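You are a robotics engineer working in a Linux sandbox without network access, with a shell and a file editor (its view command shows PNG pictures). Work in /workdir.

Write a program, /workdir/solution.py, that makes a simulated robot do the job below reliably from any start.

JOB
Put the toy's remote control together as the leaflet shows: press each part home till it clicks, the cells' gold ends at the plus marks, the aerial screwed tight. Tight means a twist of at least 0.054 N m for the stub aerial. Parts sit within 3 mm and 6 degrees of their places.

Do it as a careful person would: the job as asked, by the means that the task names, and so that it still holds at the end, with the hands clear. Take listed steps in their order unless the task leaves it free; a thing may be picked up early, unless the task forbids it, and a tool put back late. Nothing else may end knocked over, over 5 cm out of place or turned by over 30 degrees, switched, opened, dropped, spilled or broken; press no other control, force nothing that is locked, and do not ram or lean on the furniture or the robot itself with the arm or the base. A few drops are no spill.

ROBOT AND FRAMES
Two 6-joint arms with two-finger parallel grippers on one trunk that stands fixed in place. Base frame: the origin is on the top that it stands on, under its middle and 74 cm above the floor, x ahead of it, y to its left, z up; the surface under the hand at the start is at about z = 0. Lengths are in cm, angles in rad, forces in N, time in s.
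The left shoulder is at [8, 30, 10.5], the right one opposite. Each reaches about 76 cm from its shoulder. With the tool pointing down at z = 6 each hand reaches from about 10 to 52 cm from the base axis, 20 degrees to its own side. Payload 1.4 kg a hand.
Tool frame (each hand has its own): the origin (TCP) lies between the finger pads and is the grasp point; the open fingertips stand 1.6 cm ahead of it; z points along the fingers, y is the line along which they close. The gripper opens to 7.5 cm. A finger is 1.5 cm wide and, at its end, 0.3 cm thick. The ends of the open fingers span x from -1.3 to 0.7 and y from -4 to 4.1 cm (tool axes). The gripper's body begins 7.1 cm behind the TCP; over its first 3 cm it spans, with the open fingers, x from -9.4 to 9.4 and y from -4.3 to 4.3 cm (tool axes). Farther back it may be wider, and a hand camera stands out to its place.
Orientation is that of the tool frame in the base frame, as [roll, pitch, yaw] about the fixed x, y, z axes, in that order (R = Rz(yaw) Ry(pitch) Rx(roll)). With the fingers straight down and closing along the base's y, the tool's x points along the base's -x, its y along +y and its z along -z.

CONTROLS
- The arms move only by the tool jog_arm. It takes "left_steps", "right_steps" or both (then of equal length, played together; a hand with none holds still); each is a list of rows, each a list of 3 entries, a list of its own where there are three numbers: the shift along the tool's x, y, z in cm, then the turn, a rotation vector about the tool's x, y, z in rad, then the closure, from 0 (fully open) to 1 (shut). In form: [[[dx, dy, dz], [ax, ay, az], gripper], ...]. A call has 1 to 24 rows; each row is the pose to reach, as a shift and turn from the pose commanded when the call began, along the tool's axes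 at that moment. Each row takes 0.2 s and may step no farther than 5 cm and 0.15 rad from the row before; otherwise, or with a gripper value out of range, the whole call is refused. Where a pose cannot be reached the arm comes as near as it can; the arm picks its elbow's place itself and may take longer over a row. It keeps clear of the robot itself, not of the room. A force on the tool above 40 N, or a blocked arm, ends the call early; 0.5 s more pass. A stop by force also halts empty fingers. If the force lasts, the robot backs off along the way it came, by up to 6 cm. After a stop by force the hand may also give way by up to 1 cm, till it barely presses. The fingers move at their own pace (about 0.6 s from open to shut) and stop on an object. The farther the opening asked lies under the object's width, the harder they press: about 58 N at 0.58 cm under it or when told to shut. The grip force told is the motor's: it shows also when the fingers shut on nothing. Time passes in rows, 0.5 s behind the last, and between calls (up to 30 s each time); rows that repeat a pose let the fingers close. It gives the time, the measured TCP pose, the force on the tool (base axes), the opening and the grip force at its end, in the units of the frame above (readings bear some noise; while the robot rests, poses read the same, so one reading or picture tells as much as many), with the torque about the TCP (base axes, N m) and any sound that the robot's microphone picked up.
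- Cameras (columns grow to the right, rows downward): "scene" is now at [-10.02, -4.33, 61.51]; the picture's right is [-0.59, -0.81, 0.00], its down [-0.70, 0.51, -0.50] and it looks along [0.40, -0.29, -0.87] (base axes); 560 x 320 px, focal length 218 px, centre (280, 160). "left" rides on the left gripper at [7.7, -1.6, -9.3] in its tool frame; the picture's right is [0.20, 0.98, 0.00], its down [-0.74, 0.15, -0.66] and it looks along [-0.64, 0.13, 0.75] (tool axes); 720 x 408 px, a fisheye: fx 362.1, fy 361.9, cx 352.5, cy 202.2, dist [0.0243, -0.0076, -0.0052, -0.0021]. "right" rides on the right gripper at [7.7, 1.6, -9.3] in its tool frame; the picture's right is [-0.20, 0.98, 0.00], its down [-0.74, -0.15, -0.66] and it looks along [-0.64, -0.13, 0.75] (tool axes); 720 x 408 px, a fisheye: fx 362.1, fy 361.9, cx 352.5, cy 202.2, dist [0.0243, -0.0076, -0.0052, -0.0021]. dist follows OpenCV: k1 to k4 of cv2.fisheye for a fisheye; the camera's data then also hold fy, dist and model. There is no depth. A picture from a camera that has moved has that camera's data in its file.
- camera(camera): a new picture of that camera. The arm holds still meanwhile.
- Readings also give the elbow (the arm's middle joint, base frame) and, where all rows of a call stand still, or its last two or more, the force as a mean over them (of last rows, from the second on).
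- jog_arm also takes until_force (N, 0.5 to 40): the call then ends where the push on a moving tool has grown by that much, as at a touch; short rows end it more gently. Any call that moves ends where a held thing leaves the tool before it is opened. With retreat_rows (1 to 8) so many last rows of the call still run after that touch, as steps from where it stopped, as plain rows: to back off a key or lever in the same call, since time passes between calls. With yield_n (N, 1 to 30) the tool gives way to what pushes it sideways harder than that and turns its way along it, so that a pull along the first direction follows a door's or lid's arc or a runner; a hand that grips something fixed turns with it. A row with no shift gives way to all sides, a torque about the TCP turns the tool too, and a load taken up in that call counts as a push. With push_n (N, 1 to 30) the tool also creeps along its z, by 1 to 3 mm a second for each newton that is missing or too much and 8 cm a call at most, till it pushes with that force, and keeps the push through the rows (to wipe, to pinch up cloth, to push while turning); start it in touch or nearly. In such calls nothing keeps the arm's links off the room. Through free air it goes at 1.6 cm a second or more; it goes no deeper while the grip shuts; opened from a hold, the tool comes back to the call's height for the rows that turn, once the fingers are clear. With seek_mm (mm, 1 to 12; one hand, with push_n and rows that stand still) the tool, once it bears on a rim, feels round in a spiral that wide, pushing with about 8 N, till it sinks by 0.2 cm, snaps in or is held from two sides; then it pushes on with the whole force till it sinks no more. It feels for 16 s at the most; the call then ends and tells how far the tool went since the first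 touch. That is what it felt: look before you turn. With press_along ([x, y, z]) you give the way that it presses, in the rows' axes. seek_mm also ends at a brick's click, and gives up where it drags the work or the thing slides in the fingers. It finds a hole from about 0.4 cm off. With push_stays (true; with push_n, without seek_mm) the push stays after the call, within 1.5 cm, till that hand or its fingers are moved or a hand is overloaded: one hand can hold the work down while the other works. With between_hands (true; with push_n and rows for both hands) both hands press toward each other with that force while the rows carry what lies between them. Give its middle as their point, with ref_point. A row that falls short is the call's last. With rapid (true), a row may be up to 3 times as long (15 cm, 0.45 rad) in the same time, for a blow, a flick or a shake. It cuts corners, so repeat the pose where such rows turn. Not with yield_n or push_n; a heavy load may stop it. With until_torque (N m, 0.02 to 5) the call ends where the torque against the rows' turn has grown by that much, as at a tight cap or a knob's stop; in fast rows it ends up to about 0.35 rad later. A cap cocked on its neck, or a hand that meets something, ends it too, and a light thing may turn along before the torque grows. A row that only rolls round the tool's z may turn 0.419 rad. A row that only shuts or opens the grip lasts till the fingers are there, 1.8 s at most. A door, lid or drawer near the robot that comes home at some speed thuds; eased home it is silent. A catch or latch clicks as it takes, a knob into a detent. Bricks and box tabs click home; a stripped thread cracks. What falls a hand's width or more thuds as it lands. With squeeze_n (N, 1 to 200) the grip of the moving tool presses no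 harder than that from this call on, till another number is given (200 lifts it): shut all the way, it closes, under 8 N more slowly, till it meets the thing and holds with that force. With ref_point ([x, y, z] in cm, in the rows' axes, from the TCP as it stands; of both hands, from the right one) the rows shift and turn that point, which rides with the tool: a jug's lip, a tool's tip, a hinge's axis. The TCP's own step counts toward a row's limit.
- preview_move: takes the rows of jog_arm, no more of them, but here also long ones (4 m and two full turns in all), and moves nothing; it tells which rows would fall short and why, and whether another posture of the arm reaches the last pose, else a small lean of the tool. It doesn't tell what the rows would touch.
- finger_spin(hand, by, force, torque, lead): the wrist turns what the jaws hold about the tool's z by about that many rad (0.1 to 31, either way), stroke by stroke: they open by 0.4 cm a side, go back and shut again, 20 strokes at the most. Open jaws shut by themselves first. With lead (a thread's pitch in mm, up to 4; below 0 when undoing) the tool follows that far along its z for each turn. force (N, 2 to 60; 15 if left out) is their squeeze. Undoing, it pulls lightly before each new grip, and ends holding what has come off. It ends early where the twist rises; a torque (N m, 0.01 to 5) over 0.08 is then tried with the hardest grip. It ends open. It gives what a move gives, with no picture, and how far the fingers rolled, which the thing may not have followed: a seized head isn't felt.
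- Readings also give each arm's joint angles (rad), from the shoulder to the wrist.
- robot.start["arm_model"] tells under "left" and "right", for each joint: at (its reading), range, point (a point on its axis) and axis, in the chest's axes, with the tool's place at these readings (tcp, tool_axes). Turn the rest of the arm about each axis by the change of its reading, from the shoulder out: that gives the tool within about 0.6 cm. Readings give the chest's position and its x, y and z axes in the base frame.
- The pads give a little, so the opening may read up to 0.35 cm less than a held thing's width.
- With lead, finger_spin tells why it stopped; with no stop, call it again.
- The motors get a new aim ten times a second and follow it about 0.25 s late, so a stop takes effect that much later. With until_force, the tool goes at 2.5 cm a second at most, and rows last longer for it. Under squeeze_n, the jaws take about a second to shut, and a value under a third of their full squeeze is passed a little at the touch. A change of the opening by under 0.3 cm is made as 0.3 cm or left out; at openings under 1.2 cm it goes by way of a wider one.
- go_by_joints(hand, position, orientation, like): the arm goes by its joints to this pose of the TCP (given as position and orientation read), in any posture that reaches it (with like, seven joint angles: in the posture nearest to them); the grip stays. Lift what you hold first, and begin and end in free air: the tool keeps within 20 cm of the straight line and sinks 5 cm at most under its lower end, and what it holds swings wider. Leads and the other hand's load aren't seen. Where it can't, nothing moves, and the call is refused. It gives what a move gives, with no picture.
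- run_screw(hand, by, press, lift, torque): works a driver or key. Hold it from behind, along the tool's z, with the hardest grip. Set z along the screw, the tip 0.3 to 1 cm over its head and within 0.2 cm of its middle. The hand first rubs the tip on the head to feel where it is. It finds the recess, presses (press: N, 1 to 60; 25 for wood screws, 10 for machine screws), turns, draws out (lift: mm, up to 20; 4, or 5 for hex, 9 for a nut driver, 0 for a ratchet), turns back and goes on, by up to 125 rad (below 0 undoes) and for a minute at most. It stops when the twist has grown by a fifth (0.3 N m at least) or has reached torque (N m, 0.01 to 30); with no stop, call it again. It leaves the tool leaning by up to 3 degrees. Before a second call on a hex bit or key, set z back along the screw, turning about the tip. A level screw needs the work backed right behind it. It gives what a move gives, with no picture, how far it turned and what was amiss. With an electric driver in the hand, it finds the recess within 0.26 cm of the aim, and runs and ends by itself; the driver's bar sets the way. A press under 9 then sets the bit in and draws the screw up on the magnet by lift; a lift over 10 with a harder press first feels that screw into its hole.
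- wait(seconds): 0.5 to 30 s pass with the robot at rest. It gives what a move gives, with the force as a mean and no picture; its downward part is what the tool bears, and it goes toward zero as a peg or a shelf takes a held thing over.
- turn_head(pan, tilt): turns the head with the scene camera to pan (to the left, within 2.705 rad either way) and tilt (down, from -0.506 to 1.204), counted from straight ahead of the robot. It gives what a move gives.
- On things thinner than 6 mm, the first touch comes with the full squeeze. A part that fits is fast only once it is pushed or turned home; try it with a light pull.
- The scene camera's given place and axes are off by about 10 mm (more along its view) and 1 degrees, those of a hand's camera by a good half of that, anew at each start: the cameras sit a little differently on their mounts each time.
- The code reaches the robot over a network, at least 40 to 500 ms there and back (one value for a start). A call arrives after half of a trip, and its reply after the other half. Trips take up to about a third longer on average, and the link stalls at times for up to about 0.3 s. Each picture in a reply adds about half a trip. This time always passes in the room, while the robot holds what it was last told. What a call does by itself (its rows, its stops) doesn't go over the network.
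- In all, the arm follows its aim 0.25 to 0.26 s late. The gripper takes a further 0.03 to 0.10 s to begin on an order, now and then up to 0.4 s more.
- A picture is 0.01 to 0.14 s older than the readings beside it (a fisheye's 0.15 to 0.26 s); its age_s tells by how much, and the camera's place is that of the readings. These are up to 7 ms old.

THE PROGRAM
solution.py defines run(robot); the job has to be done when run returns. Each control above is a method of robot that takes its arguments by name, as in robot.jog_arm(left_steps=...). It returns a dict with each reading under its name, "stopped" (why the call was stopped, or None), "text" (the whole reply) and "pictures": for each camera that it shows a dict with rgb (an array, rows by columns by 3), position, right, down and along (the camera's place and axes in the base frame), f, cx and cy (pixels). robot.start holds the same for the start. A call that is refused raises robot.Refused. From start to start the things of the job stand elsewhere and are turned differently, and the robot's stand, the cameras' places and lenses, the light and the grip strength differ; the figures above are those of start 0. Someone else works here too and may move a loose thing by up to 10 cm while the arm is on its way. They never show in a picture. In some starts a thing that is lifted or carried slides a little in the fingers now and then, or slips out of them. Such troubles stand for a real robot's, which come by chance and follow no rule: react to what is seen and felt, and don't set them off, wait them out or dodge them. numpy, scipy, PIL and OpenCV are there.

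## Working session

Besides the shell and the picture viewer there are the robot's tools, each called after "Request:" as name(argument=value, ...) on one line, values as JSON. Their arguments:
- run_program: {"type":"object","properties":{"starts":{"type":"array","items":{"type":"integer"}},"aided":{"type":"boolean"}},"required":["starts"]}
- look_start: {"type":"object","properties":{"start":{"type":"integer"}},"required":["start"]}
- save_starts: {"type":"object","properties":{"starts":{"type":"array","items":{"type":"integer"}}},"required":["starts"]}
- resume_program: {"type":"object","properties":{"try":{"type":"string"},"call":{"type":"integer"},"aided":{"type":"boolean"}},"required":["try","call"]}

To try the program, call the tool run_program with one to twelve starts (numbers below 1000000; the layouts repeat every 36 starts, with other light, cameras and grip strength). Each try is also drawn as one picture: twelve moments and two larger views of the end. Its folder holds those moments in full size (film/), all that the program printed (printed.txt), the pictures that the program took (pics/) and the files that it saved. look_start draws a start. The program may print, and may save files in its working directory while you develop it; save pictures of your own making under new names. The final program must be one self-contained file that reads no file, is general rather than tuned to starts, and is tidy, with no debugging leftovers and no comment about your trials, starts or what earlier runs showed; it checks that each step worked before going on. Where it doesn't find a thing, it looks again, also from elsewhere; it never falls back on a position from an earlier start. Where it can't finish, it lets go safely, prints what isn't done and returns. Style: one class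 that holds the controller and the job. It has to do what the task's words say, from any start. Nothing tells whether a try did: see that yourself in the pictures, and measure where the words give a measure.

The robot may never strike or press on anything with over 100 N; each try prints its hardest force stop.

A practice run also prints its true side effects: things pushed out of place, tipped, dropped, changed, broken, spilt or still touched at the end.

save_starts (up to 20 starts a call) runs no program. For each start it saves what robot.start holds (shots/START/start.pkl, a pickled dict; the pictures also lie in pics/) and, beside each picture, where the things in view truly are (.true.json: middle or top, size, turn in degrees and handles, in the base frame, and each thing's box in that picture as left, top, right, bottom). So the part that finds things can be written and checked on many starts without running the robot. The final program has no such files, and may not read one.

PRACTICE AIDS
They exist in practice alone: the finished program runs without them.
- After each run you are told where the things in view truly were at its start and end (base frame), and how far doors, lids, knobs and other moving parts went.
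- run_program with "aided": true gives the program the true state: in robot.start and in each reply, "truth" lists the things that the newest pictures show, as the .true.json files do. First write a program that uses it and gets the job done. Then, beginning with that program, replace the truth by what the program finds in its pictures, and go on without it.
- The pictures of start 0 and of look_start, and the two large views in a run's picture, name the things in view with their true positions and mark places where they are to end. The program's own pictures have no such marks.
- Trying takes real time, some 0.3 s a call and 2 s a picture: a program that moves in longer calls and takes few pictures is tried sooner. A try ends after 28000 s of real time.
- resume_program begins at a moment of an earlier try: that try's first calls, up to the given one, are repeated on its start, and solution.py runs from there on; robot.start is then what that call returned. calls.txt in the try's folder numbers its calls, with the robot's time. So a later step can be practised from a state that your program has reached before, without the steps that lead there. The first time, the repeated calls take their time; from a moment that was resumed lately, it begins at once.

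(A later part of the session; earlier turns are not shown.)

```bash
cd /workdir && ls && wc -l src/* dev/* && cat mk.sh && cat src/a_geom.py src/b_parts.py
```

```text
dev
mk.sh
pics
runs
shots
solution.py
src
start0
      217 src/a_geom.py
      148 src/b_parts.py
      194 src/c_vision.py
      173 src/d_arm.py
      201 src/e_motion.py
      173 src/f_look.py
       93 src/g_handle.py
      105 dev/base.py
       56 dev/case.pkl
        2 dev/case_cams.npy
       26 dev/col0.pkl
       31 dev/col0.py
       64 dev/devcls.py
       16 dev/fing.pkl
       34 dev/fing0.py
       51 dev/fing1.py
    84511 dev/fingV.pkl
       84 dev/fit0.py
        7 dev/fit_battery-cell.pkl
       16 dev/fit_battery-cover.pkl
        5 dev/fit_circuit-board.pkl
        7 dev/fit_face-cover.pkl
        4 dev/fit_horn-button.pkl
       10 dev/fit_lever-knob.pkl
       13 dev/fit_lever-switch.pkl
       15 dev/fit_parts-rest.pkl
        3 dev/fit_radio-module.pkl
       70 dev/fit_remote-control-case.pkl
        1 dev/fit_stub-aerial.pkl
      495 dev/fkdata.pkl
       29 dev/fkerr.py
       54 dev/kin.py
       24 dev/lay.py
        7 dev/leaf.py
       29 dev/lib.py
       95 dev/m_all.py
       24 dev/m_case.py
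        6 dev/m_case2.py
       14 dev/m_ref.py
       81 dev/mock.py
       14 dev/mont.py
        3 dev/par_battery-cell.pkl
        1 dev/par_battery-cover.pkl
       16 dev/par_circuit-board.pkl
        9 dev/par_face-cover.pkl
        4 dev/par_horn-button.pkl
        2 dev/par_lever-knob.pkl
        9 dev/par_lever-switch.pkl
        1 dev/par_parts-rest.pkl
        1 dev/par_radio-module.pkl
        6 dev/par_stub-aerial.pkl
       10 dev/pick.py
       15 dev/show.py
       24 dev/sweep.py
      570 dev/sweep_21.pkl
      553 dev/sweep_3.pkl
       16 dev/t_fing.py
       12 dev/t_ik.py
       11 dev/top.py
       28 dev/x1.py
    88493 total
#!/bin/sh
cd /workdir; cat src/[a-y]_*.py dev/devcls.py "$1" > solution.py; python -c "import ast;ast.parse(open('solution.py').read())"
"""Assembles the toy's remote control with two arms and their cameras.

Lengths are in cm and angles in rad. Poses are 4 x 4 matrices. Every part has a
solid model whose edges are fitted to the hand cameras' pictures; the part in the
fingers is steered to its seat by what one picture shows of both.
"""
from types import SimpleNamespace as Rec

import cv2
import numpy as np
from scipy.ndimage import distance_transform_edt
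from scipy.optimize import least_squares
from scipy.sparse.csgraph import dijkstra
from scipy.spatial import ConvexHull
from scipy.spatial.transform import Rotation

PI = np.pi
EX, EY, EZ = np.eye(3)
DOWN = np.diag([-1.0, 1.0, -1.0])


# ---------------------------------------------------------------- rigid motions

def unit(v):
    v = np.asarray(v, float)
    return v / (np.linalg.norm(v, axis=-1, keepdims=True) + 1e-12)


def wrap(angle, period=2 * PI):
    return (angle + period / 2) % period - period / 2


def rotation(vector):
    return cv2.Rodrigues(np.asarray(vector, float))[0]


def rotvec(matrix):
    return Rotation.from_matrix(matrix).as_rotvec()


def pose(position=(0, 0, 0), turn=None):
    T = np.eye(4)
    T[:3, 3] = position
    if turn is not None:
        T[:3, :3] = turn if np.ndim(turn) == 2 else rotation(turn)
    return T


def flat(x, y, z=0.0, yaw=0.0):
    return pose((x, y, z), yaw * EZ)


def inverse(T):
    return pose(-T[:3, :3].T @ T[:3, 3], T[:3, :3].T)


def carry(T, points):
    return np.asarray(points, float) @ T[:3, :3].T + T[:3, 3]


def nudge(T, twist):
    """T shifted and turned along its own axes."""
    return T @ pose(twist[:3], twist[3:])


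def offset(A, B):
    """The twist that nudges A onto B."""
    D = inverse(A) @ B
    return np.r_[D[:3, 3], rotvec(D[:3, :3])]


def yaw_of(T):
    return np.arctan2(T[1, 0], T[0, 0])


def shifted(T, shift):
    return pose(shift) @ T


def outline(T, half):
    """The corners of a rectangle about T, seen from above."""
    corners = np.array([[1, 1, 0], [-1, 1, 0], [-1, -1, 0], [1, -1, 0]]) * [half[0], half[1], 0]
    return carry(T, corners)[:, :2]


# ---------------------------------------------------------------- solid models

def loft(low, high, tag, curved=False):
    """The convex solid between two polygons that have as many corners."""
    low, high = np.asarray(low, float), np.asarray(high, float)
    corners = np.vstack([low, high])
    centre = corners.mean(0)
    low_next, high_next = np.roll(low, -1, 0), np.roll(high, -1, 0)
    caps = [np.cross(ring, np.roll(ring, -1, 0)).sum(0) for ring in (low, high)]
    normals = unit(np.vstack([np.cross(high_next - low, high - low_next)] + caps))
    anchors = np.vstack([(low + high + low_next + high_next) / 4, low.mean(0), high.mean(0)])
    normals *= np.sign(((anchors - centre) * normals).sum(1))[:, None]
    return Rec(low=low, high=high, low_next=low_next, high_next=high_next, tag=tag, curved=curved,
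               normals=normals, reach=(normals * anchors).sum(1), centre=centre,
               radius=np.linalg.norm(corners - centre, axis=1).max())


def prism(polygon, z0, z1, tag):
    return loft([(x, y, z0) for x, y in polygon], [(x, y, z1) for x, y in polygon], tag)


def block(x, y, length, width, z0, z1, tag):
    return prism(outline(flat(x, y), (length / 2, width / 2)), z0, z1, tag)


def rod(x, y, radius, z0, z1, tag, top=None):
    count = 32 if radius > 0.4 else 14
    angles = np.arange(count) * 2 * PI / count
    ring = np.c_[np.cos(angles), np.sin(angles), np.zeros(count)] * (1 + (PI / count) ** 2 / 3)
    return loft(ring * radius + (x, y, z0), ring * (top or radius) + (x, y, z1), tag, True)


def moved(T, solids):
    return [loft(carry(T, s.low), carry(T, s.high), s.tag, s.curved) for s in solids]


def cast(scene, rays):
    """Depth, surface tag, normal and body number at the first hit of each camera ray."""
    depth = np.full(len(rays), np.inf)
    tags = np.full(len(rays), TABLE)
    normals = np.zeros((len(rays), 3))
    bodies = np.full(len(rays), -1)
    for number, (solids, T) in enumerate(scene):
        eye = inverse(T)[:3, 3]
        local = rays @ T[:3, :3]
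        for s in solids:
            towards = s.centre - eye
            near = np.flatnonzero(local @ towards > np.sqrt(max(towards @ towards - s.radius ** 2, 0)))
            if not len(near):
                continue
            slope = local[near] @ s.normals.T
            t = (s.reach - s.normals @ eye) / np.where(slope == 0, 1e-12, slope)
            entering = np.where(slope < 0, t, -np.inf)
            t_in = entering.max(1)
            hit = (t_in < np.where(slope >= 0, t, np.inf).min(1)) & (t_in > 0) & (t_in < depth[near] - 1e-4)
            near = near[hit]
            depth[near], tags[near], bodies[near] = t_in[hit], s.tag, number
            normals[near] = s.normals[entering[hit].argmax(1)] @ T[:3, :3].T
    return depth, tags, normals, bodies


def edge_points(solids, eye, spacing):
    """Points, with their directions, on the edges of the solids that face the eye."""
    starts, ends = [], []
    for s in solids:
        front = s.normals @ eye > s.reach
        side, before = front[:-2], np.roll(front[:-2], 1)
        upright = side ^ before if s.curved else side | before
        for a, b, keep in ((s.low, s.low_next, side | front[-2]), (s.high, s.high_next, side | front[-1]),
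                           (s.low, s.high, upright)):
            starts.append(a[keep])
            ends.append(b[keep])
    starts, spans = np.vstack(starts), np.vstack(ends) - np.vstack(starts)
    lengths = np.linalg.norm(spans, axis=1)
    total = np.r_[0, np.cumsum(lengths)]
    along = np.arange(spacing / 2, total[-1], spacing)
    edge = np.searchsorted(total, along, side="right") - 1
    share = (along - total[edge]) / lengths[edge]
    return starts[edge] + share[:, None] * spans[edge], unit(spans[edge])


# ---------------------------------------------------------------- cameras

def project(lens, points):
    """Pixels of points given in the camera's frame."""
    radius = np.hypot(points[..., 0], points[..., 1]) + 1e-12
    if lens.dist is None:
        scale = 1 / np.maximum(points[..., 2], 1e-3)
    else:
        angle = np.arctan2(radius, points[..., 2])
        scale = angle * np.polyval(np.r_[lens.dist[::-1], 1], np.minimum(angle, 1.25) ** 2) / radius
    return points[..., :2] * scale[..., None] * lens.focal + lens.centre


def rays_of(lens, pixels):
    xy = (np.asarray(pixels, float) - lens.centre) / lens.focal
    if lens.dist is None:
        return unit(np.concatenate([xy, np.ones_like(xy[..., :1])], -1))
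    radius = np.linalg.norm(xy, axis=-1, keepdims=True)
    angle = radius
    for _ in range(6):
        angle = radius / np.polyval(np.r_[lens.dist[::-1], 1], np.minimum(angle, 1.25) ** 2)
    return np.concatenate([unit(xy) * np.sin(angle), np.cos(angle)], -1)


def on_plane(lens, camera, pixels, height=0.0):
    """Where the rays through the pixels meet a level plane."""
    rays = rays_of(lens, pixels) @ camera[:3, :3].T
    return camera[:3, 3] + rays * ((height - camera[2, 3]) / np.minimum(rays[..., 2:], -1e-3))


def in_frame(lens, pixels, margin=2):
    return ((pixels >= margin) & (pixels <= lens.size - 1 - margin)).all(-1)


def lens_of(picture):
    dist = np.array(picture["dist"], float) if picture.get("dist") is not None else None
    return Rec(focal=np.array([picture["f"], picture.get("fy") or picture["f"]], float), dist=dist,
               centre=np.array([picture["cx"], picture["cy"]], float), size=np.array(picture["rgb"].shape[1::-1]))


def camera_of(picture):
    axes = np.array([picture["right"], picture["down"], picture["along"]], float).T
    return pose(picture["position"], Rotation.from_matrix(axes).as_matrix())


def sample(image, pixels):
    pixels = np.asarray(pixels, np.float32)
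    grid = pixels.reshape(-1, pixels.shape[-2], 2)
    found = cv2.remap(image, grid, None, cv2.INTER_LINEAR, borderMode=cv2.BORDER_REPLICATE)
    return found.reshape(pixels.shape[:-1] + image.shape[2:])



# ---------------------------------------------------------------- the parts

TABLE, NAVY, PALE, DARK, RED, ORANGE, SKY, GREEN, OLIVE, GOLD = range(10)

# Each colour against the table's: brightness, red over green, blue over green (as logs), spread of the hue.
TONES = [(TABLE, 0.05, 0.0, 0.0, 0.05), (TABLE, -0.3, 0.0, 0.0, 0.05), (TABLE, -0.65, -0.03, -0.02, 0.05),
         (NAVY, -0.6, 0.1, 0.54, 0.1), (NAVY, -1.0, -0.02, 0.48, 0.11), (NAVY, -1.55, -0.03, 0.62, 0.15),
         (PALE, 0.4, 0.33, 0.12, 0.07), (PALE, 0.0, 0.29, 0.1, 0.07), (PALE, -0.3, 0.26, 0.08, 0.06),
         (DARK, -0.85, 0.3, 0.13, 0.08), (DARK, -1.3, 0.17, 0.07, 0.1), (DARK, -1.9, 0.3, 0.0, 0.16),
         (RED, -0.55, 1.45, 0.0, 0.2), (RED, -0.9, 1.2, 0.02, 0.18),
         (ORANGE, -0.2, 0.96, -0.59, 0.15), (ORANGE, -0.8, 0.79, -0.46, 0.15), (ORANGE, -1.3, 0.8, -0.4, 0.15),
         (SKY, -0.13, -0.45, 0.49, 0.14), (SKY, -0.7, -0.6, 0.42, 0.14),
         (GREEN, -0.62, -0.6, -0.33, 0.1), (GREEN, -1.1, -0.62, -0.32, 0.1),
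         (OLIVE, -0.62, -0.27, -0.17, 0.07), (OLIVE, -1.0, -0.33, -0.2, 0.07),
         (GOLD, -0.25, 0.47, -0.9, 0.2), (GOLD, -0.7, 0.25, -0.8, 0.2), (GOLD, 0.2, 0.45, -0.5, 0.12)]

BOARD_ROW, CELL_ROW, STUD = 1.15, -1.905, 6.86
RIM, CELL_RADIUS, REST_TOP = 1.15, 0.71, 0.6
TIP, TIP_X = 1.6, 0.16
LYING = pose((0, 1.35, 1.0), PI / 2 * EX)


def disc(x, y, radius, z, tag=DARK):
    return rod(x, y, radius, z, z + 0.005, tag)


def case_solids():
    solids = [block(0, 0, 14.9, 6.1, 0, 0.25, NAVY), block(0, -0.74, 14, 0.24, 0, RIM, NAVY),
              rod(0, BOARD_ROW, 0.29, 0.25, 1.17, NAVY), rod(STUD, BOARD_ROW, 0.19, RIM, 3.38, PALE),
              rod(-STUD, BOARD_ROW, 0.2, RIM, 1.62, NAVY)]
    for side in (1, -1):
        solids += [block(side * 6.865, 0, 1.27, 6.2, 0, RIM, NAVY), block(0, side * 2.982, 12.46, 0.236, 0, RIM, NAVY),
                   rod(side * 5.62, BOARD_ROW, 0.4, 0.25, 1.17, NAVY), rod(side * 5.62, BOARD_ROW, 0.18, 1.17, 1.65, NAVY),
                   rod(side * STUD, CELL_ROW, 0.2, RIM, 1.62, NAVY),
                   block(side * 2.81, CELL_ROW, 3.04, 1.24, 0.25, 0.26, PALE)]
        for x in (1.0, 4.62):
            solids.append(block(side * x, CELL_ROW, 0.42, 2.0, 0.25, 0.63, NAVY))
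            solids += [block(side * x, CELL_ROW + y, 0.42, 0.25, 0.25, RIM, NAVY) for y in (0.875, -0.875)]
    for x in (-5.61, 0, 5.61):
        tab = block(x, CELL_ROW, 0.54, 1.0, 0.25, 1.58, NAVY)
        solids += [tab, loft(tab.high, block(x, CELL_ROW, 0.08, 1.0, 0, 1.74, PALE).high, PALE)]
    return solids


def mark_solids(x, way):
    """The plus and minus marks of the cell bay at x, the plus towards way."""
    return [block(x + way, CELL_ROW, 0.8, 0.18, 0.25, 0.27, RED), block(x + way, CELL_ROW, 0.18, 0.8, 0.25, 0.27, RED),
            block(x - way, CELL_ROW, 0.6, 0.18, 0.25, 0.27, DARK)]


def board_solids():
    solids = [block(0, 0, 12.2, 2.9, 0, 0.16, GREEN), block(1.9, 0, 1.62, 1.79, 0.16, 1.08, PALE),
              rod(0, 0, 0.2, 0.16, 0.63, DARK)]
    for side in (1, -1):
        pins = [(-1.9, side * 0.7)] + [(side * 4.1 + x, y) for x in (0.5, -0.5) for y in (0.5, -0.5)]
        solids += [disc(side * 5.6, 0, 0.19, 0.16)] + [rod(x, y, 0.125, 0.16, 0.71, PALE) for x, y in pins]
    return solids


def switch_solids():
    return [block(0, 0, 2, 2, 0, 0.9, PALE), rod(0, 0, 0.51, 0.9, 1.21, DARK, 0.23), rod(0, 0, 0.2, 1.21, 2.62, PALE)]


def face_solids():
    solids = [block(0, 0, 15, 3.8, 0, 1.38, ORANGE), disc(6.83, 0, 0.27, 1.38)]
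    solids += [disc(x, 0, 0.62, 1.38) for x in (-4.1, 0, 4.1)]
    for side in (1, -1):
        arrow = side * np.array([(1.51, 0), (1.02, 0.26), (1.02, -0.26)])
        solids += [prism(arrow + (4.1, 0), 1.38, 1.385, DARK), prism(arrow[:, ::-1] - (4.1, 0), 1.38, 1.385, DARK)]
    return solids


def aerial_solids():
    return [rod(0, 0, 0.68, 0, 1.3, DARK), rod(0, 0, 0.6, 1.3, 1.8, DARK, 0.3), rod(0, 0, 0.29, 1.8, 6.6, DARK, 0.2),
            rod(0, 0, 0.22, 6.55, 6.7, RED, 0.33), rod(0, 0, 0.33, 6.7, 7.0, RED), rod(0, 0, 0.33, 7.0, 7.2, RED, 0.15)]


def cell_solids():
    return moved(pose(turn=PI / 2 * EY), [rod(0, 0, CELL_RADIUS, -2.5, 1.0, OLIVE), rod(0, 0, CELL_RADIUS, 1.0, 2.45, GOLD)])


def finger_solids(opening):
    """Both fingers in the tool's frame; each ring is z, the far x, the inner y and the outer y."""
    rings = [(TIP, -0.4, -0.02, 0.275), (-1.05, -2.87, 0.08, 0.74), (-6.0, -6.7, 0.39, 2.8)]
    solids = []
    for side in (1, -1):
        loops = [[(x, side * (opening / 2 + y), z) for x, y in ((0.72, inner), (0.72, outer), (far, outer), (far, inner))]
                 for z, far, inner, outer in rings]
        solids += [loft(a, b, DARK) for a, b in zip(loops, loops[1:])]
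    return solids


def kind(solids, colours, period=2 * PI):
    """A kind of part; period is the turn about its z after which it looks the same (0: any)."""
    corners = np.vstack([np.vstack([s.low, s.high]) for s in solids])
    return Rec(solids=solids, colours=colours, period=period, low=corners.min(0), high=corners.max(0))


KINDS = {
    "case": kind(case_solids(), [NAVY]),
    "rest": kind([block(0, 0, 16, 12.4, REST_TOP - 0.02, REST_TOP, PALE)], [PALE], PI),
    "board": kind(board_solids(), [GREEN]),
    "switch": kind(switch_solids(), [PALE], PI / 2),
    "lying switch": kind(moved(LYING, switch_solids()), [PALE]),
    "button": kind([rod(0, 0, 0.815, 0, 0.54, RED), rod(0, 0, 0.58, 0.54, 1.58, RED),
                    rod(0, 0, 0.58, 1.58, 1.8, RED, 0.46)], [RED], 0),
    "module": kind([block(0, 0, 1.3, 2.6, 0, 0.87, SKY)], [SKY], PI),
    "face cover": kind(face_solids(), [ORANGE]),
    "knob": kind([rod(0, 0, 0.75, 0, 0.97, DARK), rod(0, 0, 0.75, 0.97, 1.17, DARK, 0.61)], [DARK], 0),
    "aerial": kind(aerial_solids(), [DARK], 0),
    "cell": kind(cell_solids(), [OLIVE, GOLD]),
    "battery cover": kind([block(0, 0, 15, 2.35, 0, 1.19, NAVY)], [NAVY], PI),
}


def new_thing(name, height=0.0):
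    """A thing on the table: pose in the base frame, in_tool while a hand holds it, seated once it is in the case."""
    return Rec(name=name, kind=KINDS[name], height=height, pose=None, seen=False, group=None, perched=False,
               holder=None, in_tool=None, seated=None, marks=[], box_top=np.array([7.5, 3.1, 1.75]))


def grasp(x, tip, yaw, pitch=0.0):
    """The tool in a part's frame, with its fingertips at that x and height; at yaw 0 it closes along the part's y."""
    turn = rotation(yaw * EZ) @ rotation(pitch * EY) @ DOWN
    return pose((x, 0, tip + 0.45 * abs(np.sin(pitch))), turn) @ pose((-0.05, 0, -TIP))


def grasps(width, spots, tip, yaws=(0, PI), pitches=(0, -0.2, 0.2, -0.4, 0.4, -0.6)):
    """Ways to hold a part. A pitch below 0 leans the fingers away from the camera; spots are x and cost."""
    return [Rec(tool=grasp(x, tip, yaw, pitch), width=width, cost=cost + 2 * abs(pitch), yaw=yaw)
            for x, cost in spots for yaw in yaws for pitch in pitches]


ROUND = np.arange(12) * PI / 6
GRASPS = {
    "case": grasps(6.2, [(0, 0), (2.5, 0.5), (-2.5, 0.5)], 0.3),
    "board": grasps(1.79, [(1.9, 0)], 0.42),
    "switch": grasps(2.0, [(0, 0)], 0.28, ROUND[::3]),
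    "button": grasps(1.16, [(0, 0)], 0.8, ROUND),
    "module": grasps(2.6, [(0, 0)], 0.28),
    "face cover": grasps(3.8, [(0, 0)], 0.7),
    "knob": grasps(1.5, [(0, 0)], 0.3, ROUND),
    "aerial": grasps(1.36, [(0, 0)], 0.5, ROUND, (0,)),
    "cell": grasps(1.42, [(0, 0)], -0.25),
    "battery cover": grasps(2.35, [(-3, 0)], 0.75, (0,)) + grasps(2.35, [(3, 0)], 0.75, (PI,)),
}
```

```bash
cd /workdir && cat src/c_vision.py src/d_arm.py
```

```text
# ---------------------------------------------------------------- finding parts in pictures

def pixel_grid(lens, step=1):
    return np.dstack(np.meshgrid(np.arange(0, lens.size[0], step), np.arange(0, lens.size[1], step)))


def table_colour(picture):
    """The colour of the table top before the robot, which serves as the white balance."""
    lens = lens_of(picture)
    ground = on_plane(lens, camera_of(picture), pixel_grid(lens, 3))
    rgb = picture["rgb"][::3, ::3].astype(float) + 4
    near = (abs(ground[..., 0] - 25) < 18) & (abs(ground[..., 1]) < 38)
    rgb = rgb[near & (rgb[..., 1] > 1.15 * rgb[..., 0]) & (rgb[..., 1] > 45)]
    hues = np.log(rgb[:, [0, 2]] / rgb[:, 1:2])
    typical = np.median(hues, 0)
    for radius in (0.1, 0.06, 0.04):
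        alike = np.linalg.norm(hues - typical, axis=1) < radius
        typical = np.median(hues[alike], 0) if alike.any() else typical
    return np.exp([typical[0], 0, typical[1]]) * np.percentile(rgb[:, 1], 60)


def develop(picture, white, camera):
    """A picture with each pixel's odds of showing each of the colours."""
    ratio = ((picture["rgb"] + 4.0) / white).astype(np.float32)
    logs = np.log(cv2.GaussianBlur(ratio, (0, 0), 0.6))
    light, red, blue = logs.mean(2), logs[..., 0] - logs[..., 1], logs[..., 2] - logs[..., 1]
    odds = np.zeros((GOLD + 1,) + light.shape, np.float32)
    for tag, l, r, b, spread in TONES:
        misfit = ((light - l) / 0.3) ** 2 + ((red - r) ** 2 + (blue - b) ** 2) / spread ** 2
        odds[tag] = np.maximum(odds[tag], (1 + misfit / 6) ** -4)
    odds /= odds.sum(0) + 0.002
    return Rec(lens=lens_of(picture), camera=camera, odds=odds, image=np.sqrt(ratio), light=light,
               hidden=np.zeros(light.shape, bool))


def paint(shot, solids, T, grow=2):
    """The pixels that the solids cover; T places them in the camera's frame."""
    mask = np.zeros(shot.light.shape, np.uint8)
    for s in solids:
        points = carry(T, np.vstack([s.low, s.high, (s.low + s.high) / 2]))
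        points = points[points[:, 2] > 0.5]
        if len(points) > 2:
            cv2.fillConvexPoly(mask, cv2.convexHull(project(shot.lens, points).round().astype(np.int32)), 1)
    return cv2.dilate(mask, np.ones((2 * grow + 1,) * 2, np.uint8)) > 0


def look_up(shot, pixels):
    """Rows and columns of the pixels, and whether anything can be seen there."""
    columns, rows = np.moveaxis(np.clip(pixels.round(), 0, shot.lens.size - 1).astype(int), -1, 0)
    return rows, columns, in_frame(shot.lens, pixels, 0) & ~shot.hidden[rows, columns]


def probes_of(solids, T, count):
    """Points on what shows of a body and on a rim around it, with their tags (-1: rim) and weights."""
    corners = carry(T, np.vstack([np.vstack([s.low, s.high]) for s in solids]))
    ahead = unit(corners.mean(0))
    across = unit(np.cross(EY, ahead))
    axes = np.array([across, np.cross(ahead, across), ahead])
    seen = corners @ axes.T
    seen = seen[:, :2] / np.maximum(seen[:, 2:], 1.0)
    step = np.sqrt(ConvexHull(seen).volume / count)
    grid = np.dstack(np.meshgrid(*[np.arange(a - 3 * step, b + 3 * step, step) for a, b in zip(seen.min(0), seen.max(0))]))
    rays = unit(np.dstack([grid, np.ones(grid.shape[:2])]).reshape(-1, 3) @ axes)
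    depth, tags, _, bodies = cast([(solids, T)], rays)
    inside = (bodies == 0).reshape(grid.shape[:2])
    gap, nearest = distance_transform_edt(~inside, return_indices=True)
    depth = depth.reshape(inside.shape)[tuple(nearest)].ravel()
    keep = gap.ravel() < 2.3
    tags = np.where(bodies == 0, tags, -1)[keep]
    weights = 1 / np.sqrt(np.bincount(tags + 1)[tags + 1] + 3)
    return Rec(points=carry(inverse(T), rays[keep] * depth[keep, None]), tags=tags, weights=weights / weights.sum())


def likeness(shot, probes, colours, poses):
    """How well the picture's colours agree with a body at each of the poses, from -1 to 1."""
    points = probes.points @ poses[:, :3, :3].transpose(0, 2, 1) + poses[:, None, :3, 3]
    rows, columns, shown = look_up(shot, project(shot.lens, points))
    own = sum(shot.odds[colour, rows, columns] for colour in colours)
    agree = np.where(probes.tags < 0, 1 - own, shot.odds[probes.tags, rows, columns])
    weights = probes.weights * shown
    return ((2 * agree - 1) * weights).sum(1) / (0.7 * weights.sum(1) + 0.3)


def search(shot, solids, colours, T, shifts, turns=(0.0,), count=200):
    """The best of the poses that the shifts (camera's axes) and the turns about its own z make of T."""
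    found = []
    for turn in turns:
        turned = T @ flat(0, 0, 0, turn)
        poses = np.repeat(turned[None], len(shifts), 0)
        poses[:, :3, 3] += shifts
        scores = likeness(shot, probes_of(solids, turned, count), colours, poses)
        found.append((scores.max(), poses[scores.argmax()]))
    return max(found, key=lambda entry: entry[0])


def lattice(axes, reach, steps):
    """Shifts along the axes (columns), in so many steps to each side up to each reach."""
    ticks = [np.arange(-n, n + 1) * r / max(n, 1) for r, n in zip(reach, steps)]
    return np.stack(np.meshgrid(*ticks), -1).reshape(-1, 3) @ axes.T


def visible_edges(shot, solids, T, others, spacing):
    """The body's edge points that show, with their pixels, normals and the tags on either side."""
    points, directions = edge_points(solids, inverse(T)[:3, 3], spacing)
    seen = carry(T, points)
    pixels = project(shot.lens, seen)
    normals = unit(project(shot.lens, seen + 0.01 * directions @ T[:3, :3].T) - pixels)[:, ::-1] * (1, -1)
    keep = in_frame(shot.lens, pixels, 3) & look_up(shot, pixels)[2]
    points, seen, pixels, normals = points[keep], seen[keep], pixels[keep], normals[keep]
    rays = [unit(seen)] + [rays_of(shot.lens, pixels + side * normals) for side in (-0.7, 0.7)]
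    depth, tags, faces, bodies = [np.reshape(a, (3, len(points)) + a.shape[1:])
                                  for a in cast([(solids, T)] + list(others), np.vstack(rays))]
    depth = np.minimum(depth, 1e3)
    grazed = abs((faces[0] * rays[0]).sum(1)) < 0.2
    keep = depth[0] > np.linalg.norm(seen, axis=1) - np.where(grazed, 0.2, 0.03)
    keep &= (tags[1] != tags[2]) | ((faces[1] * faces[2]).sum(1) < 0.9) | (abs(depth[1] - depth[2]) > 0.3)
    keep &= (bodies[1:] == 0).any(0)
    return Rec(points=points[keep], pixels=pixels[keep], normals=normals[keep], tags=tags[1:, keep],
               own=bodies[1:, keep] == 0)


def match(shot, edges, span):
    """How far along its normal each edge lies in the picture, and how sure that is."""
    steps = np.arange(-span - 1.5, span + 1.51, 0.25)
    line = edges.pixels[:, None] + steps[:, None] * edges.normals[:, None]
    along = (edges.normals[:, ::-1] * (1, -1))[:, None]
    profile = sum(sample(shot.image, line + k * along) for k in (-1, 0, 1)) / 3
    slope = np.linalg.norm(profile[:, 4:] - profile[:, :-4], axis=2)
    slope = cv2.GaussianBlur(slope, (7, 1), 1.5, sigmaY=0.01)[:, 3:-3]
    steps, line = steps[6:-6], line[:, 6:-6]
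    odds = []
    for side in (-1.6, 1.6):
        rows, columns, _ = look_up(shot, line + side * edges.normals[:, None])
        odds.append([shot.odds[tags[:, None], rows, columns] for tags in edges.tags])
    differ = edges.tags[0] != edges.tags[1]
    gains = [np.where(differ[:, None], odds[k][k] - odds[1 - k][k], 0.4 * odds[k][k]) for k in (0, 1)]
    colour = np.clip(np.maximum(*gains) + 0.3 * np.minimum(*gains), 0, 1)
    middle = slope[:, 1:-1]
    peak = (middle > slope[:, :-2]) & (middle >= slope[:, 2:]) & (middle > 0.015)
    sure = np.minimum(middle / 0.06, 1) * (0.15 + 0.85 * colour) * peak
    best = (sure * np.sqrt(middle) * np.exp(-(steps / span) ** 2)).argmax(1)
    index = np.arange(len(best))
    before, at, after = slope[index, best], slope[index, best + 1], slope[index, best + 2]
    shift = steps[best] + 0.125 * (before - after) / np.minimum(before - 2 * at + after, -1e-9)
    return np.where(sure[index, best] > 0, shift, 0), sure[index, best]


def belief(T, sigmas, axes=None):
    """A pose with its information matrix; the sigmas are along the axes (columns), else along its own."""
    turn = np.kron(np.eye(2), np.eye(3) if axes is None else axes.T @ T[:3, :3])
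    return Rec(pose=T, information=turn.T @ np.diag(1 / np.square(sigmas)) @ turn)


def edge_equations(lens, T, edges, targets):
    """The edges' distances from their targets and how these change as T is nudged."""
    seen = carry(T, edges.points)
    pixels = project(lens, seen)
    slopes = np.stack([((project(lens, seen + 1e-3 * axis) - pixels) * edges.normals).sum(1) * 1e3
                       for axis in T[:3, :3].T], 1)
    return ((pixels - targets) * edges.normals).sum(1), np.c_[slopes, np.cross(edges.points, slopes)]


def fit(views, T, prior, spans=(6, 4, 2.5, 1.5)):
    """Fits a body's pose in the camera's frame to its edges; each view is a shot, the solids and what else is there."""
    for span in spans:
        matches = []
        for shot, solids, others in views:
            edges = visible_edges(shot, solids, T, others, np.linalg.norm(T[:3, 3]) * 2.5 / shot.lens.focal[0])
            if len(edges.points) >= 8:
                shift, sure = match(shot, edges, span)
                matches.append((shot.lens, edges, edges.pixels + shift[:, None] * edges.normals, sure))
        if not matches:
            return Rec(pose=T, information=np.zeros((6, 6)), quality=0.0, count=0)
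        sure = np.concatenate([m[3] for m in matches])
        for _ in range(4):
            misses, slopes = map(np.concatenate, zip(*[edge_equations(m[0], T, m[1], m[2]) for m in matches]))
            weights = sure / (1 + (misses / (span / 3)) ** 2)
            weights *= min(1.0, 60 / (weights.sum() + 1e-9)) / 0.4 ** 2
            information = slopes.T @ (slopes * weights[:, None])
            pull = slopes.T @ (weights * misses) + prior.information @ offset(prior.pose, T)
            T = nudge(T, -np.linalg.solve(information + prior.information, pull))
    contrast = np.concatenate([m[1].tags[0] != m[1].tags[1] for m in matches])
    found = (abs(misses) < 1.0) & (sure > 0.25)
    return Rec(pose=T, information=information, quality=found[contrast].sum() / (contrast.sum() + 5), count=found.sum())


def blobs(shot, colours, least):
    """The pixels of each patch of these colours."""
    mask = ((sum(shot.odds[colour] for colour in colours) > 0.5) & ~shot.hidden).astype(np.uint8)
    joined = cv2.morphologyEx(mask, cv2.MORPH_CLOSE, np.ones((3, 3), np.uint8))
    count, labels, stats, _ = cv2.connectedComponentsWithStats(joined)
    return [np.argwhere(labels == k)[:, ::-1] for k in range(1, count) if stats[k, cv2.CC_STAT_AREA] >= least]


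# ---------------------------------------------------------------- the arms

HANDS = ("left", "right")
JOINTS = [0, 1, 3, 4, 5, 6]
AXES = np.array([EZ, EY, EY, EY, -EX, -EZ])


def turns_about(axis, angles):
    cross = np.cross(np.eye(3), axis)
    angles = np.asarray(angles, float)[..., None, None]
    return np.eye(3) + np.sin(angles) * cross + (1 - np.cos(angles)) * cross @ cross


def link_motions(points, axes, changes):
    """How each link moves when the joints turn by the changes; any leading axes are kept."""
    motions, total = [], np.eye(4)
    for point, axis, angles in zip(points, axes, np.moveaxis(changes, -1, 0)):
        step = np.zeros(np.shape(angles) + (4, 4))
        step[..., :3, :3] = turns_about(axis, angles)
        step[..., :3, 3] = point - step[..., :3, :3] @ point
        step[..., 3, 3] = 1
        total = total @ step
        motions.append(total)
    return np.stack(motions, -3)


def arm_of(model, chest):
    """An arm's geometry, taken at the posture in which it points ahead with the tool straight down."""
    at = np.array(model["at"])[JOINTS]
    ranges = np.array(model["range"])[JOINTS]
    home = np.array([0, at[1], at[2], PI - at[1] - at[2], PI / 2, 0])
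    points = np.array(model["point"])[JOINTS] + chest
    motions = link_motions(points, unit(np.array(model["axis"])[JOINTS]), home - at)
    points = np.array([carry(motion, point) for motion, point in zip(motions, points)])
    tool = pose(carry(motions[5], np.array(model["tcp"]) + chest), DOWN)
    points[:, 1] = tool[1, 3] = points[0, 1]
    points[4] = points[5] = points[5, 0], points[0, 1], points[4, 2]
    shoulder, elbow, wrist, centre = points[1:5]
    corner = elbow + 6 * rotation(-1.33 * EY) @ unit(wrist - elbow)
    balls = [(0, shoulder - 3 * EZ, 5.5), (1, elbow, 5.0), (3, wrist, 4.2), (3, centre + 5 * EX, 4.0), (4, centre, 4.0)]
    balls += [(1, shoulder + share * (elbow - shoulder), 4.0) for share in (0.2, 0.4, 0.6, 0.8)]
    balls += [(2, corner + share * (wrist - corner), 4.2) for share in (0, 0.2, 0.4, 0.6, 0.8)]
    links, centres, radii = map(np.array, zip(*balls))
    return Rec(home=home, points=points, tool=tool, low=ranges[:, 0], high=ranges[:, 1],
               links=links, centres=centres, radii=radii, bias=np.zeros(6))


def forward(arm, joints):
    return link_motions(arm.points, AXES, joints - arm.home)[..., 5, :, :] @ arm.tool


def backward(arm, tools):
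    """The joint angles that give the tool poses, elbow up; NaN where they are too far."""
    base, shoulder, elbow, wrist, centre = arm.points[:5]
    spot = tools[..., :3, :3] @ carry(inverse(arm.tool), centre) + tools[..., :3, 3] - base
    yaw = np.arctan2(spot[..., 1], spot[..., 0])
    M = turns_about(EZ, -yaw) @ tools[..., :3, :3] @ DOWN
    pitch = np.arctan2(M[..., 0, 2], M[..., 2, 2])
    lean, roll = np.arcsin(np.clip(M[..., 1, 2], -1, 1)), -np.arctan2(M[..., 1, 0], M[..., 1, 1])
    upper, fore, last, start = [v[2] + 1j * v[0] for v in (elbow - shoulder, wrist - elbow, centre - wrist, shoulder - base)]
    goal = spot[..., 2] + 1j * np.hypot(spot[..., 0], spot[..., 1]) - start - last * np.exp(1j * pitch)
    cosine = (abs(goal) ** 2 - abs(upper) ** 2 - abs(fore) ** 2) / (2 * abs(upper * fore))
    bend = np.where(abs(cosine) <= 1, np.arccos(np.clip(cosine, -1, 1)), np.nan) - np.angle(fore / upper)
    with np.errstate(invalid="ignore"):
        swing = np.angle(goal / (upper + fore * np.exp(1j * bend)))
    return arm.home + np.stack([yaw, swing, bend, wrap(pitch - swing - bend), lean, roll], -1)


def leeway(arm, joints):
    """How far true joint angles stay inside the joints' ranges."""
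    read = joints - arm.bias
    return np.nan_to_num(np.minimum(read - arm.low, arm.high - read).min(-1), nan=-1.0)


def jacobian(arm, joints, point):
    """Shift of a point that rides with the tool and turn of the tool, in the base's axes, for each joint."""
    motions = link_motions(arm.points, AXES, joints - arm.home)
    axes = np.einsum("kij,kj->ki", motions[:, :3, :3], AXES)
    pivots = np.einsum("kij,kj->ki", motions[:, :3, :3], arm.points) + motions[:, :3, 3]
    return np.c_[np.cross(axes, point - pivots), axes].T


def tool_of(reading, hand):
    return pose(reading[hand + "_position"], Rotation.from_euler("xyz", reading[hand + "_orientation"]).as_matrix())


def hand_balls(hand, opening):
    """Balls (centre and radius, in the tool's frame) around the gripper and its camera, and along the fingers."""
    side = 1 if hand == "right" else -1
    body = [(-4.4, 0, -13, 3.8), (7.9, 1.6 * side, -9.6, 2.0), (4.6, side, -11, 1.5), (1.5, 0.5 * side, -11.5, 1.8)]
    body += [(x, y, -9, 2.6) for x in (-7, -4.2, -1.4) for y in (-2.4, 2.4)]
    fingers = []
    for y in (1, -1):
        body += [(x, y * (opening / 2 + 1.3), -5.8, 1.6) for x in (-5.6, -3.2, -0.6)]
        for z, radius in ((1.45, 0.15), (1.0, 0.2), (0.4, 0.25), (-0.3, 0.3), (-1.2, 0.4), (-2.3, 0.6), (-3.7, 0.9)):
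            far = -0.4 - 0.9 * (TIP - z)
            fingers += [(x, y * (opening / 2 + radius), z, radius) for x in np.linspace(far + radius, 0.72 - radius, 4)]
    return np.array(body), np.array(fingers)


def arm_balls(arm, joints):
    motions = link_motions(arm.points, AXES, joints - arm.home)
    links = motions[..., arm.links, :, :]
    return (links[..., :3, :3] @ arm.centres[..., None])[..., 0] + links[..., :3, 3], motions[..., 5, :, :] @ arm.tool


def carry_all(poses, points):
    return points @ np.swapaxes(poses[..., :3, :3], -1, -2) + poses[..., None, :3, 3]


def box_gaps(boxes, points):
    """The distance of each point from the nearest of the boxes (pose, low corner, high corner)."""
    gaps = np.full(points.shape[:-1], np.inf)
    for T, low, high in boxes:
        beyond = abs(carry(inverse(T), points) - np.add(high, low) / 2) - np.subtract(high, low) / 2
        gaps = np.minimum(gaps, np.linalg.norm(np.maximum(beyond, 0), axis=-1) + np.minimum(beyond.max(-1), 0))
    return gaps


def ball_gaps(centres, radii, others, other_radii):
    return (np.linalg.norm(centres[..., :, None, :] - others[..., None, :, :], axis=-1)
            - radii[:, None] - other_radii).min((-1, -2))


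def glide(start, goal, count):
    """Poses on the straight way between two poses, the first one left out."""
    turn = rotvec(goal[:3, :3] @ start[:3, :3].T)
    return np.array([pose(start[:3, 3] + share * (goal[:3, 3] - start[:3, 3]), rotation(share * turn) @ start[:3, :3])
                     for share in np.arange(1, count + 1) / count])


def paced(poses, stride):
    """Rows along a dense path that keep within a row's limits and begin and end gently."""
    steps = np.array([offset(a, b) for a, b in zip(poses, poses[1:])])
    effort = np.maximum(np.linalg.norm(steps[:, :3], axis=1) / stride, np.linalg.norm(steps[:, 3:], axis=1) / 0.13)
    total = np.r_[0, np.cumsum(effort + 1e-9)]
    count = int(np.ceil(total[-1] + min(total[-1], 1.5)))
    pace = np.minimum(1, (np.minimum(np.arange(count), np.arange(count)[::-1]) + 1) / 2.5)
    rows = []
    for along in np.cumsum(pace) / pace.sum() * total[-1]:
        k = min(np.searchsorted(total, along) - 1, len(steps) - 1)
        rows.append(nudge(poses[k], steps[k] * (along - total[k]) / (total[k + 1] - total[k])))
    return rows


def solve_biases(arms, sightings):
    """Fits the arms' joint offsets to the sightings of parts that lie flat; gives their covariance."""
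    groups = sorted({s.group for s in sightings})
    size = 12 + 3 * len(groups)
    lying = {}
    for _ in range(3):
        H = np.diag(np.r_[np.full(12, 0.035 ** -2), np.full(size - 12, 1e-3)])
        pull = np.r_[np.concatenate([arms[h].bias for h in HANDS]) * 0.035 ** -2, np.zeros(size - 12)]
        for s in reversed(sightings):
            joints = s.joints + arms[s.hand].bias
            seen = forward(arms[s.hand], joints) @ s.in_tool
            rest = lying.setdefault(s.group, flat(*seen[:2, 3], s.height, yaw_of(seen)))
            miss = offset(rest, seen)
            J = np.zeros((6, size))
            first = 6 * HANDS.index(s.hand)
            J[:, first:first + 6] = np.kron(np.eye(2), rest[:3, :3].T) @ jacobian(arms[s.hand], joints, seen[:3, 3])
            J[[0, 1, 5], 12 + 3 * groups.index(s.group) + np.arange(3)] = -1
            weight = s.information / (1 + miss @ s.information @ miss / 30)
            H += J.T @ weight @ J
            pull += J.T @ weight @ miss
        step = -np.linalg.solve(H, pull)
        for k, hand in enumerate(HANDS):
            arms[hand].bias = arms[hand].bias + step[6 * k:6 * k + 6]
        for group, (x, y, yaw) in zip(groups, step[12:].reshape(-1, 3)):
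            lying[group] = lying[group] @ flat(x, y, 0, yaw)
    return np.linalg.inv(H)[:12, :12]
```

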